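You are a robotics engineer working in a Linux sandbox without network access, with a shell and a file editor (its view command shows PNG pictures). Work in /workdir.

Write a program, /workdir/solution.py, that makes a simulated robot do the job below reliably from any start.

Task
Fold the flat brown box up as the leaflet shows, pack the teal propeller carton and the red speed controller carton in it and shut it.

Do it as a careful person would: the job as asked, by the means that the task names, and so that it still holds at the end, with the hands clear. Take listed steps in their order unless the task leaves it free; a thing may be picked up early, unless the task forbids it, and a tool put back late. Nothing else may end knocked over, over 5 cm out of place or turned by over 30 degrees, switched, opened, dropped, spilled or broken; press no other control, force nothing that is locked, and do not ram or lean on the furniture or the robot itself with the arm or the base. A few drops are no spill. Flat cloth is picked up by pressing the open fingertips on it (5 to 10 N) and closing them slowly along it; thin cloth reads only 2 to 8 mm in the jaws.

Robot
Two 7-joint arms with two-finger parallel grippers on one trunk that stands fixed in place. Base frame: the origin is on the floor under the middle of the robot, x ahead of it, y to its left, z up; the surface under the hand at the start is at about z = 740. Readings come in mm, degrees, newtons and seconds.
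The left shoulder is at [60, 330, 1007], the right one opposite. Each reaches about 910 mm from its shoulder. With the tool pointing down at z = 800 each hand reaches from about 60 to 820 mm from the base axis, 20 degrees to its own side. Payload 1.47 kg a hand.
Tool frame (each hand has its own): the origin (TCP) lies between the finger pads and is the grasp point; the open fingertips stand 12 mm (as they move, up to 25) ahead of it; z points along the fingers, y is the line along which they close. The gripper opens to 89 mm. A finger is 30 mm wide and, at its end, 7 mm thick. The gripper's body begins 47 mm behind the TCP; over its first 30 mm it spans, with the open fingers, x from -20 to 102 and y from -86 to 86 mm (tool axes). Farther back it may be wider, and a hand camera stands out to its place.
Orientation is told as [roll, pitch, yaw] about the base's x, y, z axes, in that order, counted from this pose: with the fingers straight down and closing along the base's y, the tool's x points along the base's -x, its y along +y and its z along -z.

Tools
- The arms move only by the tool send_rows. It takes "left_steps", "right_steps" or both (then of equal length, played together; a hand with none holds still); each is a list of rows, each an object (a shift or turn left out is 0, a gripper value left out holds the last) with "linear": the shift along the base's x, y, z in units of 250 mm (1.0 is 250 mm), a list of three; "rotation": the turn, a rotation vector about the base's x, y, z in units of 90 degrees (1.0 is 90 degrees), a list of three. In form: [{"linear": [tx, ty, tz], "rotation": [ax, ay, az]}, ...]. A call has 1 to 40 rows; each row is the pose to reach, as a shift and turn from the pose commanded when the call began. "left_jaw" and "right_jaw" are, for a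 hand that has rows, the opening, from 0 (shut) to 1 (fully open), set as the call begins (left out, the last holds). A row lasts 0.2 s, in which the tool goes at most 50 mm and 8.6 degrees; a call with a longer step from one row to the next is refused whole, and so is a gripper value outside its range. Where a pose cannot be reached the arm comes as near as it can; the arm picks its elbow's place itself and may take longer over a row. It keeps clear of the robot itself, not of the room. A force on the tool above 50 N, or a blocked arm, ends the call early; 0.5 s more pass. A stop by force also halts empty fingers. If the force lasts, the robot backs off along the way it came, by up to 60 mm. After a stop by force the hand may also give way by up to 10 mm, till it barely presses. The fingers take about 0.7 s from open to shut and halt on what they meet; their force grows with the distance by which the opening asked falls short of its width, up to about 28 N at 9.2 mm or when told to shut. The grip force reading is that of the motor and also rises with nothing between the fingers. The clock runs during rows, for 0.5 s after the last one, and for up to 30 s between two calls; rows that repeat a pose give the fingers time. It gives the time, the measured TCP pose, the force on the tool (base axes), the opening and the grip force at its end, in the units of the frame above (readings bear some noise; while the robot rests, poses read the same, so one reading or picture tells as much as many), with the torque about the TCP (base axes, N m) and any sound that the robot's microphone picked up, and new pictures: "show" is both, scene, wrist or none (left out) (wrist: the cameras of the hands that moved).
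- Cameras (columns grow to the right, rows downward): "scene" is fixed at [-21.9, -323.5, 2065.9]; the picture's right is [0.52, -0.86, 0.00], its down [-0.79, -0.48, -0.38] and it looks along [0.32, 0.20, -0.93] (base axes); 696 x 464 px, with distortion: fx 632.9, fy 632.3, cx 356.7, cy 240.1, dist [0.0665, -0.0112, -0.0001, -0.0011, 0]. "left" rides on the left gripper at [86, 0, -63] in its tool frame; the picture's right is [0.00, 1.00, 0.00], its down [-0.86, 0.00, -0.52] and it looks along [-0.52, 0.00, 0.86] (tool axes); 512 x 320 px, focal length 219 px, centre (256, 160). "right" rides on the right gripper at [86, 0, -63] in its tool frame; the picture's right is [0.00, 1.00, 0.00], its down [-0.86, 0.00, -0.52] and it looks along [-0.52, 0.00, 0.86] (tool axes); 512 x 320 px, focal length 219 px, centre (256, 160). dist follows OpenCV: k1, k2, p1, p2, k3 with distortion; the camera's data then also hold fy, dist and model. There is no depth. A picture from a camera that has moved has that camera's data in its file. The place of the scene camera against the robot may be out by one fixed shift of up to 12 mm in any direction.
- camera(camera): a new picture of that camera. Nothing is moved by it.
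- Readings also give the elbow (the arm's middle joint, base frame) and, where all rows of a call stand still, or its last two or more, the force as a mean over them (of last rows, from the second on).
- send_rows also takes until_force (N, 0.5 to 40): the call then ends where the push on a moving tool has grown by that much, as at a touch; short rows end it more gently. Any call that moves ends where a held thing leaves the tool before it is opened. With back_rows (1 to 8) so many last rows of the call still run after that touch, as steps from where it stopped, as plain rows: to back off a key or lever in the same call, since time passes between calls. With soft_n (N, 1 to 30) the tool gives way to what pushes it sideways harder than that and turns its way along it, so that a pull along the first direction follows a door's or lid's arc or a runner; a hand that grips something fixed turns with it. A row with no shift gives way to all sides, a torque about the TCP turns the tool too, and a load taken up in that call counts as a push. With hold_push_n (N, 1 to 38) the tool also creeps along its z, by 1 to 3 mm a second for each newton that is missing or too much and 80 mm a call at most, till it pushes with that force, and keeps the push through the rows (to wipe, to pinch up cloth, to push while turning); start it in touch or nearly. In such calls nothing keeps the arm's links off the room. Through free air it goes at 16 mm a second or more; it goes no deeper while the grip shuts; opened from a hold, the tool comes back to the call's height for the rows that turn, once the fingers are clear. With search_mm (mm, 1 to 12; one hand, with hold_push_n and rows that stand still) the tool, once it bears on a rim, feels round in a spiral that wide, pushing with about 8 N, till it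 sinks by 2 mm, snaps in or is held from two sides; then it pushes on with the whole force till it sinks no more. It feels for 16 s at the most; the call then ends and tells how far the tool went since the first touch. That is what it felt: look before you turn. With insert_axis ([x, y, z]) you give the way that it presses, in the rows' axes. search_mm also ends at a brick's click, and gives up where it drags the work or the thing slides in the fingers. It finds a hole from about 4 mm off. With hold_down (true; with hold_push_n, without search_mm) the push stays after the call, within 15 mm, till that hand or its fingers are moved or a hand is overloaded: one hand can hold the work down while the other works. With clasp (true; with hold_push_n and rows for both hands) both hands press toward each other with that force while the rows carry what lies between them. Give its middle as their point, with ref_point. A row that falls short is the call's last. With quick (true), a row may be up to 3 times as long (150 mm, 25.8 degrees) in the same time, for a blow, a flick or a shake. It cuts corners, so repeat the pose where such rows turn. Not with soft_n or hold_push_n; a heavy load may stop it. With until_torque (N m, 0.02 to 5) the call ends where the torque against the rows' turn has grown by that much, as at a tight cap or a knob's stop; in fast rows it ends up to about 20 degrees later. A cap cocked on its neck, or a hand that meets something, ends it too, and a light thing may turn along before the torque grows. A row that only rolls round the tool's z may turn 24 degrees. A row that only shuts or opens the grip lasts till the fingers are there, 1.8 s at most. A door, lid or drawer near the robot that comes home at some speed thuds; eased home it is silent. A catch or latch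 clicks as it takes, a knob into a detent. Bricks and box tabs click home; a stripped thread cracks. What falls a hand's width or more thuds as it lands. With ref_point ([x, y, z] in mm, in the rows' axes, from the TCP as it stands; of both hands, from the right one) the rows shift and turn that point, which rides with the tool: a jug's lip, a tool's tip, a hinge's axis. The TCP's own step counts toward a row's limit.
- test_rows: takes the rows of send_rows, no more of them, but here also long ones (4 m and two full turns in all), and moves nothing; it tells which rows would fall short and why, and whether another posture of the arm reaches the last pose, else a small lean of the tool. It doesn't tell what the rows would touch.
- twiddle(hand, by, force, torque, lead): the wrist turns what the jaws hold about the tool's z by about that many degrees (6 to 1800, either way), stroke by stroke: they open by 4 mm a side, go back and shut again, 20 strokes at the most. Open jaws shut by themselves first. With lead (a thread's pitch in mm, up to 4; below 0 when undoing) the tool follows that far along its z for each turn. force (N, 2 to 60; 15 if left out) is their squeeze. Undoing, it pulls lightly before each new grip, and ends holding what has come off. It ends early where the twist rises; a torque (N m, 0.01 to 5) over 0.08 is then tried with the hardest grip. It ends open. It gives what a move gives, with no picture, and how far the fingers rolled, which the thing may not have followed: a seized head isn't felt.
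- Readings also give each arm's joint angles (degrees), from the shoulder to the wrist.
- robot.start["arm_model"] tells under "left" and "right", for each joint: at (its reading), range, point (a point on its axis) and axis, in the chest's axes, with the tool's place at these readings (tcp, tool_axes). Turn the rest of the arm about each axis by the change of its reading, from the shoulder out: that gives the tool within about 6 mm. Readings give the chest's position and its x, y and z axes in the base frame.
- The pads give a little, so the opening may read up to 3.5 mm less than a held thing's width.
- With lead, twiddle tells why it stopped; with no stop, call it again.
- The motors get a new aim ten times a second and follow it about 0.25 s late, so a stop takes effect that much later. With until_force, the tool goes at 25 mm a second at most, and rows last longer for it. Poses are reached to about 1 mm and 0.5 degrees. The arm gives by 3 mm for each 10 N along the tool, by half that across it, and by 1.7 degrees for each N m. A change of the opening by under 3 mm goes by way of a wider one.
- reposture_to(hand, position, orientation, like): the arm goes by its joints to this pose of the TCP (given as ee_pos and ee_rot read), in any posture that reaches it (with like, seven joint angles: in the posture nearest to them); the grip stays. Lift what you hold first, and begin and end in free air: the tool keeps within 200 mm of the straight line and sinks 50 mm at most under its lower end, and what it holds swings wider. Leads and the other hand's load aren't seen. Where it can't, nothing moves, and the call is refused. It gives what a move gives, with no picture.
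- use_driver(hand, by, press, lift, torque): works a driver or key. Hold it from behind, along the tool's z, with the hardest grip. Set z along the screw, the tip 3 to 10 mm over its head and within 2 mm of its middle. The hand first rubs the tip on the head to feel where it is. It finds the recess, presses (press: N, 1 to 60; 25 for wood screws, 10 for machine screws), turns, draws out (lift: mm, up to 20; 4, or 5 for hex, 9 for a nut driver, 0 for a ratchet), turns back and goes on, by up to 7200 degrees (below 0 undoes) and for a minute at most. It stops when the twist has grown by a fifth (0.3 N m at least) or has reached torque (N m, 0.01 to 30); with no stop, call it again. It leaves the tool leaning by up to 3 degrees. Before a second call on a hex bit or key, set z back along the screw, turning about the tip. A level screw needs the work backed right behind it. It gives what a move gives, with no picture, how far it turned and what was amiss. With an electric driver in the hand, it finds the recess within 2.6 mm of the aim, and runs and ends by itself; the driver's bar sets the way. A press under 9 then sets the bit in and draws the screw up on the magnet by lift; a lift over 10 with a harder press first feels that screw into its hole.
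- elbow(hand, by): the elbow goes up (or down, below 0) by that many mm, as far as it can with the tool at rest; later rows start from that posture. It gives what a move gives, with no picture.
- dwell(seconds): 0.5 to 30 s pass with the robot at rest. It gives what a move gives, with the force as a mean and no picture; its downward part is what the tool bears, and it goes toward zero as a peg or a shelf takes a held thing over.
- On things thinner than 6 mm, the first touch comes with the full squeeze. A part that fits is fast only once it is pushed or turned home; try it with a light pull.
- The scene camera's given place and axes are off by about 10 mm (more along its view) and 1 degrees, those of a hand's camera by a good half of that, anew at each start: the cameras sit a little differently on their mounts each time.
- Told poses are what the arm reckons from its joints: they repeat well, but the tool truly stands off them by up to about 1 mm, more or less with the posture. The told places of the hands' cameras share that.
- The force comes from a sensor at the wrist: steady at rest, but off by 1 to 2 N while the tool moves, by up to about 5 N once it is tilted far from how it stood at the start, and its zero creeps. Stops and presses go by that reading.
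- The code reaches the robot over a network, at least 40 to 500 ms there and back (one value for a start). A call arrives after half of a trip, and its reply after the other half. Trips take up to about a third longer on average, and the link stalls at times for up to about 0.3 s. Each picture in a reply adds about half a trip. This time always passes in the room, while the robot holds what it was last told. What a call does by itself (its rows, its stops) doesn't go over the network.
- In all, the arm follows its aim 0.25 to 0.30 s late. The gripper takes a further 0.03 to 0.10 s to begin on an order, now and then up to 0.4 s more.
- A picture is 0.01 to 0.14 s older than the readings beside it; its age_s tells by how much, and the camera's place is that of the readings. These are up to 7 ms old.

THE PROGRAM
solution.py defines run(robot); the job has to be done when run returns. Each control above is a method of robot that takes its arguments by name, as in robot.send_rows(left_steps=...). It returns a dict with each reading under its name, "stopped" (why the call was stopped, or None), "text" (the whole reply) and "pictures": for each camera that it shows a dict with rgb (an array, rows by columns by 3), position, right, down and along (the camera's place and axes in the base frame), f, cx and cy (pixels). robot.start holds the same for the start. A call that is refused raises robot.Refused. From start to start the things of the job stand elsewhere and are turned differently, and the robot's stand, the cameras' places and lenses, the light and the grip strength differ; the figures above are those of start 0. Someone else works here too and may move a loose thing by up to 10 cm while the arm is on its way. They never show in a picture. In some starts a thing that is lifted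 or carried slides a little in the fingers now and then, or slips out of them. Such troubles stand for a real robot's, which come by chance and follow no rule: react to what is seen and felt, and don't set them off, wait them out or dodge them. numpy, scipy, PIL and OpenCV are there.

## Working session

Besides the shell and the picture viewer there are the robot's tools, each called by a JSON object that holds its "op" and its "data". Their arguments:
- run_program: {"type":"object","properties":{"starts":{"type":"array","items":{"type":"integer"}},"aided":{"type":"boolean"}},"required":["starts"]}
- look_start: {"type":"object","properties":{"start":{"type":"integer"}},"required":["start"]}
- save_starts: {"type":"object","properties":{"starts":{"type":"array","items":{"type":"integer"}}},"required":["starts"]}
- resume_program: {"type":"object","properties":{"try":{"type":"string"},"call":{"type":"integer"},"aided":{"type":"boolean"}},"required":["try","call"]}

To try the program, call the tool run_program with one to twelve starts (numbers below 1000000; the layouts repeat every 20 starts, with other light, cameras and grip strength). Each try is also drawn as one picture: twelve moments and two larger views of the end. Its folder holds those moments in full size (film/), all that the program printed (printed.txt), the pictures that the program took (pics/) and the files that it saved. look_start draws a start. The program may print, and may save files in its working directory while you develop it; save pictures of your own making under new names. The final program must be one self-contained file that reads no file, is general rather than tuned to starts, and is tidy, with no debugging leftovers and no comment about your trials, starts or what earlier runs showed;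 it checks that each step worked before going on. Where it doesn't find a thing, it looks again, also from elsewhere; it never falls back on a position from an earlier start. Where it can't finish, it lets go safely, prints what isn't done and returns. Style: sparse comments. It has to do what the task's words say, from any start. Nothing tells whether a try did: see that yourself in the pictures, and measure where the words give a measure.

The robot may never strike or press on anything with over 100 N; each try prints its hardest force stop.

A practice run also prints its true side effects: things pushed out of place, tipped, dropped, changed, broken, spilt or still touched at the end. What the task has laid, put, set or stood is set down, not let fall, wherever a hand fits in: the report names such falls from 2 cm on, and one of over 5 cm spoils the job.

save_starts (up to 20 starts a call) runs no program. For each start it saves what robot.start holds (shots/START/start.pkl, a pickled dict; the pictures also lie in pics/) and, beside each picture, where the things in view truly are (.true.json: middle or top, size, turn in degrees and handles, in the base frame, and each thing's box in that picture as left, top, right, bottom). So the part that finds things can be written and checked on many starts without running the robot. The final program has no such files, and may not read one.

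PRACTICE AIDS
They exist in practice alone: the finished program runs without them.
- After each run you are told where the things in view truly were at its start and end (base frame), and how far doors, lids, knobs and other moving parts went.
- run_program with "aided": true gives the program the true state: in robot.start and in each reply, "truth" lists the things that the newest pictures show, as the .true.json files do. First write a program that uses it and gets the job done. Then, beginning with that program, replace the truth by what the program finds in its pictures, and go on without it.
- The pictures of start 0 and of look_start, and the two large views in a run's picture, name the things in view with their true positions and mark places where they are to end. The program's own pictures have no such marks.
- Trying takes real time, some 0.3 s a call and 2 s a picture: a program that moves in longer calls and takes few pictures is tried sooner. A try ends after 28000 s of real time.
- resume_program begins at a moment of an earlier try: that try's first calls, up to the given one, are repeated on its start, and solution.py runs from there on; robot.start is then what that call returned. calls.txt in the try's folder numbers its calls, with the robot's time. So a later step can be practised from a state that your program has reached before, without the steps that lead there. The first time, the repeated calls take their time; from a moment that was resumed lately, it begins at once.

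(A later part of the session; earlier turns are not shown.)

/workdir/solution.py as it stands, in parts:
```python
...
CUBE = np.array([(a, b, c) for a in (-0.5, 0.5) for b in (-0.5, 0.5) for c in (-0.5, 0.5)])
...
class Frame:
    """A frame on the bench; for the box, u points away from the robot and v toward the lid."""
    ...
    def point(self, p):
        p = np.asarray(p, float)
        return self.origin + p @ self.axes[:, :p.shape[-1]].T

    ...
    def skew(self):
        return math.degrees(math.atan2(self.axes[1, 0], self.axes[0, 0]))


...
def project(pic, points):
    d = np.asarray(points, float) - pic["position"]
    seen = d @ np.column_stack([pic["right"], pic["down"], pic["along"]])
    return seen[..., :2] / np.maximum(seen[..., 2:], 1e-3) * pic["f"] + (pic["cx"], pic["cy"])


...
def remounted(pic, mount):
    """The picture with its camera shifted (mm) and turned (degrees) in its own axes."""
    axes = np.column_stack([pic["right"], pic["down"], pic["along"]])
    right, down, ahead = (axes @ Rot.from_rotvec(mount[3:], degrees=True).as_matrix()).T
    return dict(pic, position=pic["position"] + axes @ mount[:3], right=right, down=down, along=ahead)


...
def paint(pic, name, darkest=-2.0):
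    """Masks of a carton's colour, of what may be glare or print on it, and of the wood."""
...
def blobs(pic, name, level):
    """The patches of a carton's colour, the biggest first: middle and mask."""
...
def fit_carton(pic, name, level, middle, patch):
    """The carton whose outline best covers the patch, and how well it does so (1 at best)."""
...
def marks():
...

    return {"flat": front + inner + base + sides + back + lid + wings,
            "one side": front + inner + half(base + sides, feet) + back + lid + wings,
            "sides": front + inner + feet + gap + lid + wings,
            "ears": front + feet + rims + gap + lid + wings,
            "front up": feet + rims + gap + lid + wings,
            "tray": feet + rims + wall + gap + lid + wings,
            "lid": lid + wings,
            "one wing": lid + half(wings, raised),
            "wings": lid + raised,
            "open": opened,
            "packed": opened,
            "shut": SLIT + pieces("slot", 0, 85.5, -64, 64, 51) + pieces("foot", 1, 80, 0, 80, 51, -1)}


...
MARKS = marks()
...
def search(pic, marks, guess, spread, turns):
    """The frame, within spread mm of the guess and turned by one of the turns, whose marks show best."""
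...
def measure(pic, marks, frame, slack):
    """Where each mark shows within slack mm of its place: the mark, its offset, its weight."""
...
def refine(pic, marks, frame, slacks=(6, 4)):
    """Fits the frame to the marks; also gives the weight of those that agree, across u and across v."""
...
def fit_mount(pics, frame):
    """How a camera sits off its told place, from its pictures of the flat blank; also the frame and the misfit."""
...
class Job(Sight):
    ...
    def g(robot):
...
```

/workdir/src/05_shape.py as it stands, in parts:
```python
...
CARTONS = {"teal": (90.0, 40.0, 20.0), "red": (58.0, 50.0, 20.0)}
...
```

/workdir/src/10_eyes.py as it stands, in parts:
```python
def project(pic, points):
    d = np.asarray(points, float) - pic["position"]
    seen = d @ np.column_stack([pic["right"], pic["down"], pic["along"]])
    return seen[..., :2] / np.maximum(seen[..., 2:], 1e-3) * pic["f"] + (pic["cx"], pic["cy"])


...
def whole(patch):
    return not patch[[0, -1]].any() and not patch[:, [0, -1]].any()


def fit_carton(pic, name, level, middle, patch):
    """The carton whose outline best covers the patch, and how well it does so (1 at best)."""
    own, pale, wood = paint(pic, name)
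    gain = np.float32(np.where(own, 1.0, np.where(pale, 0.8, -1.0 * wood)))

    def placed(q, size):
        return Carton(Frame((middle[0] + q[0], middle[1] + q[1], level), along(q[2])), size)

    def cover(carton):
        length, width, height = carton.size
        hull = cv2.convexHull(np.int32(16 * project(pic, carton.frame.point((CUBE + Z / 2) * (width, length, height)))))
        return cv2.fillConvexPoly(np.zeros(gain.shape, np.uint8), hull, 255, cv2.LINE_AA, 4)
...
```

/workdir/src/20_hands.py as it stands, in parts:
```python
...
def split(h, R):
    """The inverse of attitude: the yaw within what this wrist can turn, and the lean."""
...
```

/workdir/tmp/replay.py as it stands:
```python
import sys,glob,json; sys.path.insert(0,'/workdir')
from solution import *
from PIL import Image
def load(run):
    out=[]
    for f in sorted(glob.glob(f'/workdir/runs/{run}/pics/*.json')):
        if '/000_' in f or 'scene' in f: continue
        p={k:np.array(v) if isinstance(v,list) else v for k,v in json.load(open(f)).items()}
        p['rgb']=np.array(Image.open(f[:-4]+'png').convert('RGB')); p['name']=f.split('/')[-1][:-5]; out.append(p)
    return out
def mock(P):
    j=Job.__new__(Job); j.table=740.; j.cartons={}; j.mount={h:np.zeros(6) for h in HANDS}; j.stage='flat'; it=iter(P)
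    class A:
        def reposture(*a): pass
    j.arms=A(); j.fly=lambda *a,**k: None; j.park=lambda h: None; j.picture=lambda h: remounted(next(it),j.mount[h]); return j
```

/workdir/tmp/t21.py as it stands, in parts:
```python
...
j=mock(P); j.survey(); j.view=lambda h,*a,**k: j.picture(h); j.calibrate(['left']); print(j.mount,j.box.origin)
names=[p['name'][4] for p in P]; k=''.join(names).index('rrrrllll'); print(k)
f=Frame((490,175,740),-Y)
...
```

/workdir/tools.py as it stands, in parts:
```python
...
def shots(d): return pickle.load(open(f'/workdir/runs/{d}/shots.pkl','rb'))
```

View /workdir/tmp/m.png

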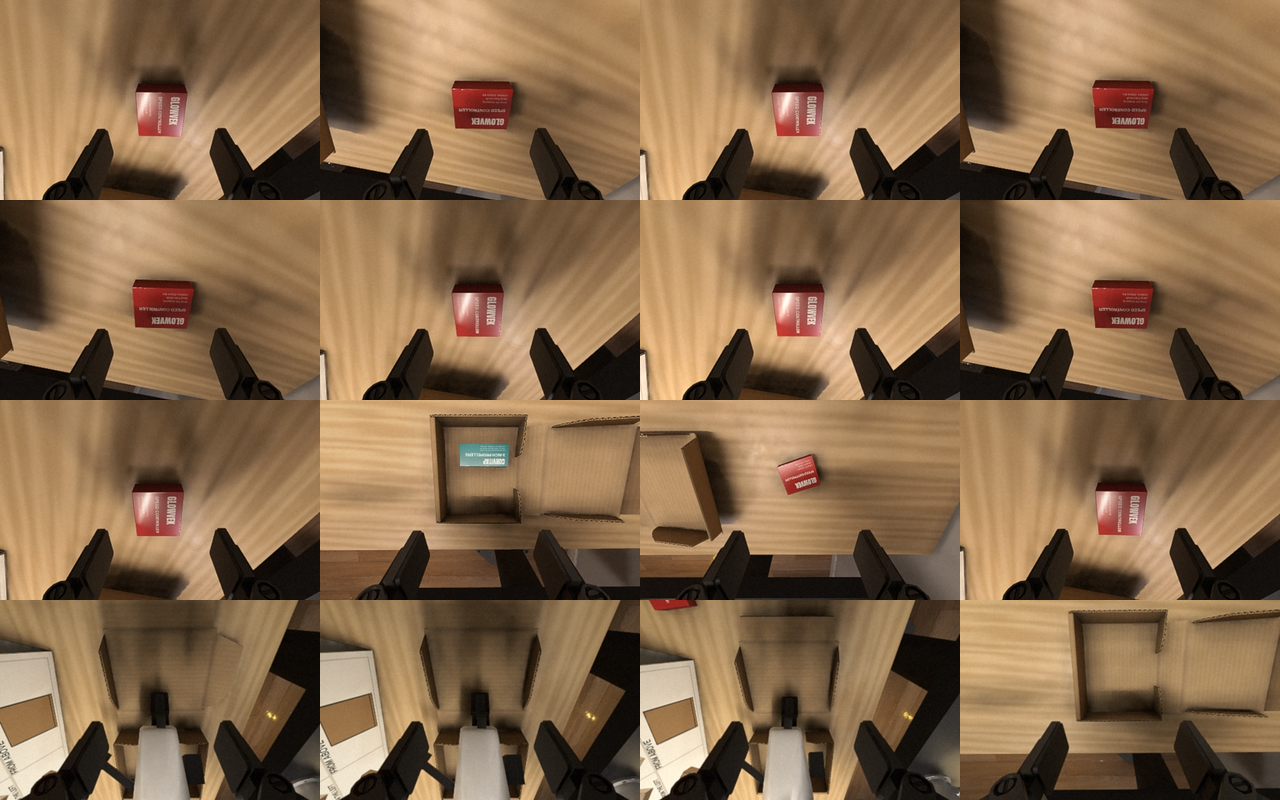

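```bash
cd /workdir/tmp; cat > t22.py <<'E'
from replay import *
P=load('084_start119'); names=[p['name'][4] for p in P]; k=''.join(names).index('rrrrllll')
f=Frame((500,160,740),-Y); m,fr,mis=fit_mount(P[k:k+4],f); f=Frame((505,160,740),-Y)
for p in P:
    n=int(p['name'][:3])
    if 430<n<465:
        stage='one wing' if n==432 else 'wings'
        p=remounted(p,m); sc,g=search(p,MARKS[stage],f,16,np.arange(-4.5,5,1.5)); g,sup=refine(p,MARKS[stage],g)
        print(p['name'],stage,round(sc,1),g.origin.round(1),round(g.skew(),1),sup.round(1),[(k[0][0],int(k[2][0]),int(k[2][1]),round(float(o),1),round(float(w),1)) for k,o,w in measure(p,MARKS[stage],f,8) if k[1]==0] if n in (442,448,454) else '')
P=load('084_start113'); names=[p['name'][4] for p in P]; k=''.join(names).index('rrrrllll')
m,fr,mis=fit_mount(P[k:k+4],Frame((487,175,740),-Y)); print(m.round(1))
import solution
for p in P:
    n=int(p['name'][:3])
    if n in (526,532,539,547,605,613,684,693,700):
        p=remounted(p,m); mid,patch=blobs(p,'red',740)[0]; c,match=fit_carton(p,'red',740,mid,patch)
        print(n,c.size,c.frame.origin.round(1),round(math.degrees(math.atan2(*c.frame.axes[1::-1,1]))%180),round(match,2))
        if n in (532,539):
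            own,pale,wood=paint(p,'red'); im=p['rgb'].copy(); v=np.dstack([own,pale,wood]).astype(np.uint8)*255
            o=np.hstack([im[110:230,200:320],v[110:230,200:320]]); o=cv2.resize(o,None,fx=3,fy=3,interpolation=cv2.INTER_NEAREST)
            l,w,h=c.size; hull=cv2.convexHull(np.int32(3*(project(p,c.frame.point((CUBE+Z/2)*(w,l,h)))-(199.5,109.5))))
            cv2.polylines(o,[hull,hull+(360,0)],True,(255,255,255),1); globals().setdefault('O',[]).append(o)
Image.fromarray(np.vstack(O)).save('m.png')
E
python3 t22.py
```

```text
432_right one wing 11.5 [505.6 161.  740. ] 0.7 [5.8 4.1] 
442_right wings 9.5 [507.6 160.5 740. ] 0.6 [2.6 3.5] [('f', 79, 156, 3.5, 0.7), ('f', -79, 156, 5.2, 0.7), ('f', 79, 186, 3.6, 0.7), ('f', -79, 186, 6.6, 0.7), ('f', 79, 216, 3.8, 0.7), ('f', -79, 216, 7.1, 0.7), ('f', 79, 246, 3.7, 0.7), ('f', -79, 246, 6.9, 0.7)]
445_right wings 9.8 [508.  160.7 740. ] 0.5 [2.7 3.4] 
448_right wings 9.4 [506.9 161.1 740. ] 0.8 [2.3 3.8] [('f', 79, 156, 3.4, 0.7), ('f', -79, 156, 5.6, 0.7), ('f', 79, 186, 3.5, 0.7), ('f', -79, 186, 6.9, 0.7), ('f', 79, 216, 3.8, 0.7), ('f', -79, 216, 7.1, 0.7), ('f', 79, 246, 3.8, 0.7), ('f', -79, 246, 6.9, 0.7)]
451_right wings 8.8 [506.2 160.8 740. ] 0.6 [2.8 3.8] 
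454_right wings 9.9 [507.  160.9 740. ] 0.9 [2.3 4.2] [('f', 79, 156, 3.5, 0.7), ('f', -79, 156, 5.9, 0.7), ('f', 79, 186, 3.8, 0.7), ('f', -79, 186, 6.7, 0.7), ('f', 79, 216, 3.9, 0.7), ('f', -79, 216, 7.3, 0.7), ('f', 79, 246, 3.9, 0.7), ('f', -79, 246, 7.1, 0.7)]
457_right wings 9.9 [507.9 160.6 740. ] 0.4 [3.  3.8] 
460_right wings 9.7 [506.6 160.5 740. ] 0.9 [2.4 3.3] 
[ 0.7 -0.4 -3.5 -0.1 -0.3  0.4]
526 (58.0, 50.0, 20.0) [ 506.8 -231.5  740. ] 111 0.97
532 (58.0, 50.0, 20.0) [ 502.5 -231.9  740. ] 20 0.93
539 (58.0, 50.0, 20.0) [ 506.2 -231.2  740. ] 108 0.98
547 (58.0, 50.0, 20.0) [ 501.9 -231.8  740. ] 20 0.92
605 (58.0, 50.0, 20.0) [ 506.4 -231.1  740. ] 109 0.97
613 (58.0, 50.0, 20.0) [ 502.1 -231.7  740. ] 21 0.93Traceback (most recent call last):
  File "/workdir/tmp/t22.py", line 16, in <module>
    p=remounted(p,m); mid,patch=blobs(p,'red',740)[0]; c,match=fit_carton(p,'red',740,mid,patch)
                                ~~~~~~~~~~~~~~~~~~^^^
IndexError: list index out of range
```

View /workdir/tmp/m.png

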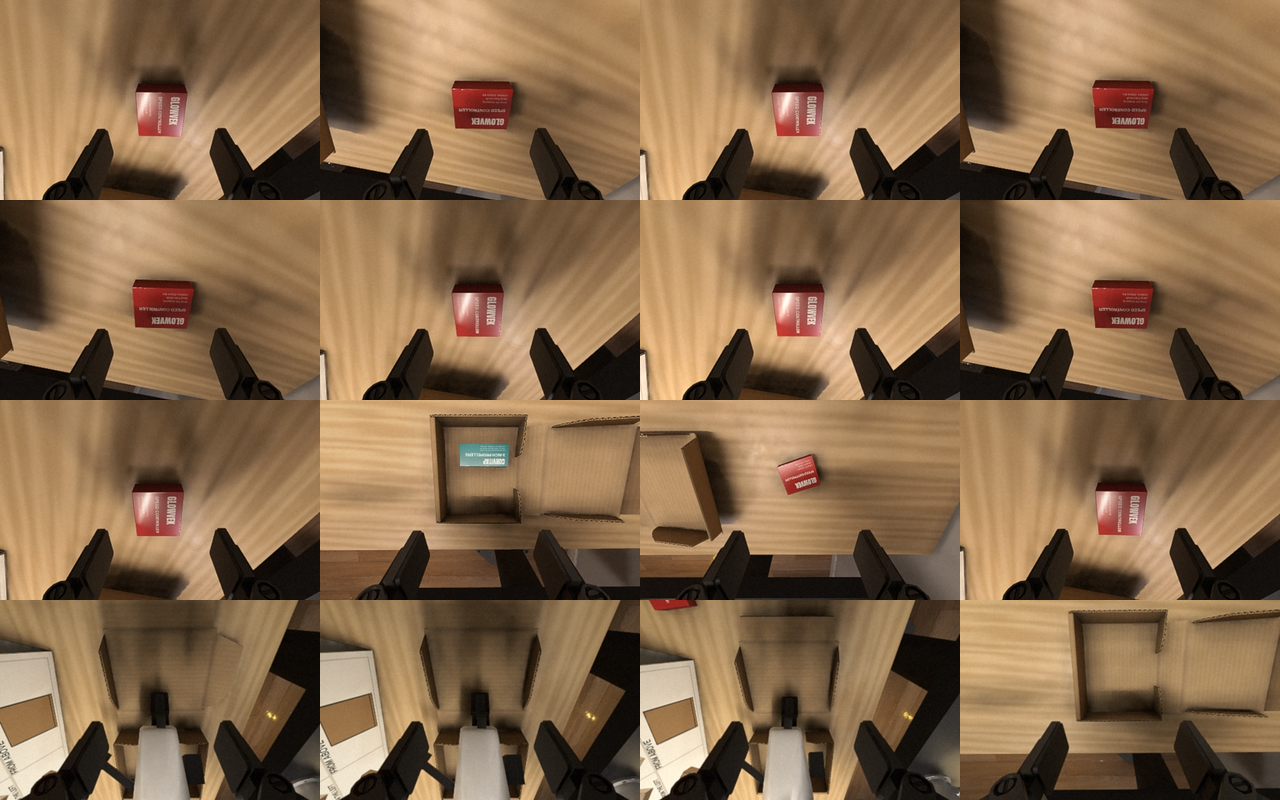

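```bash
cd /workdir/tmp; sed -i 's/(526,532,539,547,605,613,684,693,700)/(532,539)/' t22.py; python3 t22.py | tail -2
```

```text
532 (58.0, 50.0, 20.0) [ 502.5 -231.9  740. ] 20 0.93
539 (58.0, 50.0, 20.0) [ 506.2 -231.2  740. ] 108 0.98
```

View /workdir/tmp/m.png

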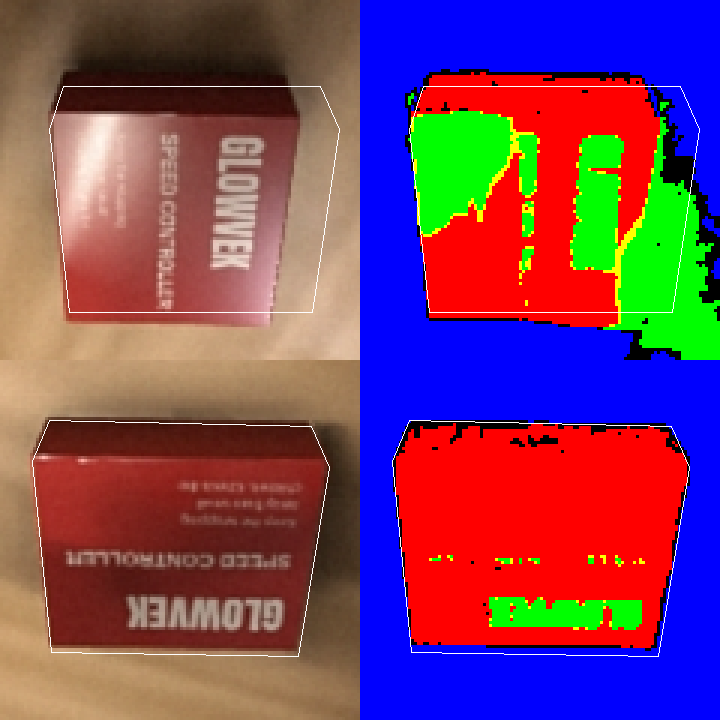

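```bash
cd /workdir/tmp; cat > t23.py <<'E'
from replay import *
import pickle,inspect,solution,os
from multiprocessing import Pool
src=inspect.getsource(solution.fit_carton)
def variant(g):
    ns=dict(vars(solution)); exec(src.replace('np.where(pale, 0.8,',f'np.where(pale, {g},'),ns); return ns['fit_carton']
GS=(0.8,0.4,0.2,0.05); F=[variant(g) for g in GS]
items=[]
for f in sorted(glob.glob('/workdir/runs/0[4-8]*/shots.pkl')):
    try: S=pickle.load(open(f,'rb'))
    except Exception: continue
    for i,sh in enumerate(S):
        if sh['hand']!='right' or sh['pic']['position'][2]>1000: continue
        for t in sh['truth']:
            for name in CARTONS:
                if t['name'].startswith(name) and abs(t['centre'][2]-750)<1.1 and np.linalg.norm(np.array(t['centre'][:2])-sh['pic']['position'][:2])<125:
                    items.append((f.split('/')[-2],i,name,remounted(sh['pic'],sh.get('mount',np.zeros(6))),t))
P=load('084_start113'); m=np.array([0.7,-0.4,-3.5,-0.1,-0.3,0.4])
for p in P:
    if int(p['name'][:3]) in (532,547,613): items.append(('113',p['name'],'red',remounted(p,m),dict(centre=[506.4,-231.2,750],yaw=109,size=[58,50,20])))
def ev(it):
    run,i,name,pic,t=it; b=blobs(pic,name,740)
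    if not b or not whole(b[0][1]): return None
    out=[]
    for f in F:
        c,m=f(pic,name,740,*b[0]); yaw=t['yaw']+(0 if t['size'][0]>t['size'][1] else 90)
        out.append((np.linalg.norm((c.frame.origin-t['centre'])[:2]),abs((math.degrees(math.atan2(c.frame.axes[1,1],c.frame.axes[0,1]))-yaw+90)%180-90),m,c.size[2]))
    return out
print(len(items),os.cpu_count())
with Pool() as p: R=p.map(ev,items)
ok=[(it,r) for it,r in zip(items,R) if r]; A=np.array([r for _,r in ok])
for k,g in enumerate(GS): print(g,'pos',np.percentile(A[:,k,0],[50,90,99]).round(1),'ang',np.percentile(A[:,k,1],[50,90,99]).round(1),'flips',(A[:,k,1]>10).sum(),'size',(A[:,k,3]!=20).sum(),'low',(A[:,k,2]<.85).sum())
for it,r in ok:
    r=np.array(r)
    if (r[:,1]>6).any() or (r[:,3]!=20).any() or np.ptp(r[:,0])>2.5: print(it[:3],r[:,0].round(1),r[:,1].round(),r[:,3])
E
timeout 560 python3 t23.py | tail -30
```

```text
778 2
0.8 pos [ 2.9 10.8 13.7] ang [ 0.5  1.5 89.1] flips 8 size 0 low 4
0.4 pos [ 2.8 10.7 13.7] ang [0.5 1.4 2.6] flips 0 size 0 low 3
0.2 pos [ 2.8 10.7 13.7] ang [0.5 1.4 2.7] flips 0 size 0 low 3
0.05 pos [ 2.8 10.7 13.5] ang [0.5 1.4 3. ] flips 0 size 0 low 3
('048_start34', 9, 'red') [78.9 13.1 13.2 13.2] [78.  1.  1.  1.] [20. 20. 20. 20.]
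('065_start44', 46, 'red') [4.  0.2 0.3 0.3] [90.  1.  1.  1.] [20. 20. 20. 20.]
('065_start44', 48, 'red') [3.2 0.9 0.8 0.9] [90.  1.  1.  1.] [20. 20. 20. 20.]
('065_start44', 51, 'red') [3.9 0.2 0.2 0.1] [90.  1.  1.  1.] [20. 20. 20. 20.]
('074_start44', 49, 'red') [3.8 0.2 0.2 0.3] [90.  1.  1.  1.] [20. 20. 20. 20.]
('113', '532_right', 'red') [4.  1.9 1.8 1.9] [89.  0.  0.  0.] [20. 20. 20. 20.]
('113', '547_right', 'red') [4.7 1.7 1.6 1.7] [89.  0.  0.  0.] [20. 20. 20. 20.]
('113', '613_right', 'red') [4.5 1.7 1.6 1.7] [88.  0.  0.  1.] [20. 20. 20. 20.]
```

```bash
cd /workdir && ls && ls src tmp | head -80 && cat final.py && grep -n "np.where(pale" src/10_eyes.py
```

```text
__pycache__
build.sh
final.py
last.sh
logs.sh
old
pics
runs
shots
solution.py
src
start0
sum.py
tmp
tools.py
view.sh
src:
00_base.py
05_shape.py
10_eyes.py
12_marks.py
20_hands.py
30_sight.py
40_job.py
dbg.py
exp.py
quiet.py

tmp:
S.txt
a.png
b.png
bias.py
cal.py
cart.py
dist.py
draw.py
e1.py
e2.py
ed.py
edge.py
edges.pkl
exp_drop.py
exp_full.py
fk.py
glare.py
ik.py
m.png
mounts.pkl
ov.py
prof.py
prof2.py
reach.py
replay.py
show.py
show2.py
state.py
surveys.pkl
t1.py
t10.py
t11.py
t12.py
t13.py
t14.py
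t15.py
t16.py
t17.py
t18.py
t19.py
t2.py
t20.py
t21.py
t22.py
t23.py
t3.py
t4.py
t5.py
t6.py
t7.py
t8.py
t9.py
trk.py
trk2.py
v.png
import glob,re,py_compile
head='''"""Folds the flat mailer box, packs the two cartons and shuts it.

One hand holds the card down while the other one folds; both look with their own cameras.
Lengths are in mm, angles in degrees, forces in newtons.
"""
'''
parts=[re.sub(r'(?m)^ *self\.(log|note)\(.*\n','',open(f).read()).strip('\n') for f in sorted(glob.glob('/workdir/src/[0-9]*.py'))]
s=head+'\n\n\n'.join(parts)+'\n'
assert '.log("' not in s and 'note(' not in s
open('/workdir/solution.py','w').write(s); py_compile.compile('/workdir/solution.py',doraise=True); print(len(s.split('\n')),'lines')
98:    gain = np.float32(np.where(own, 1.0, np.where(pale, 0.8, -1.0 * wood)))
```

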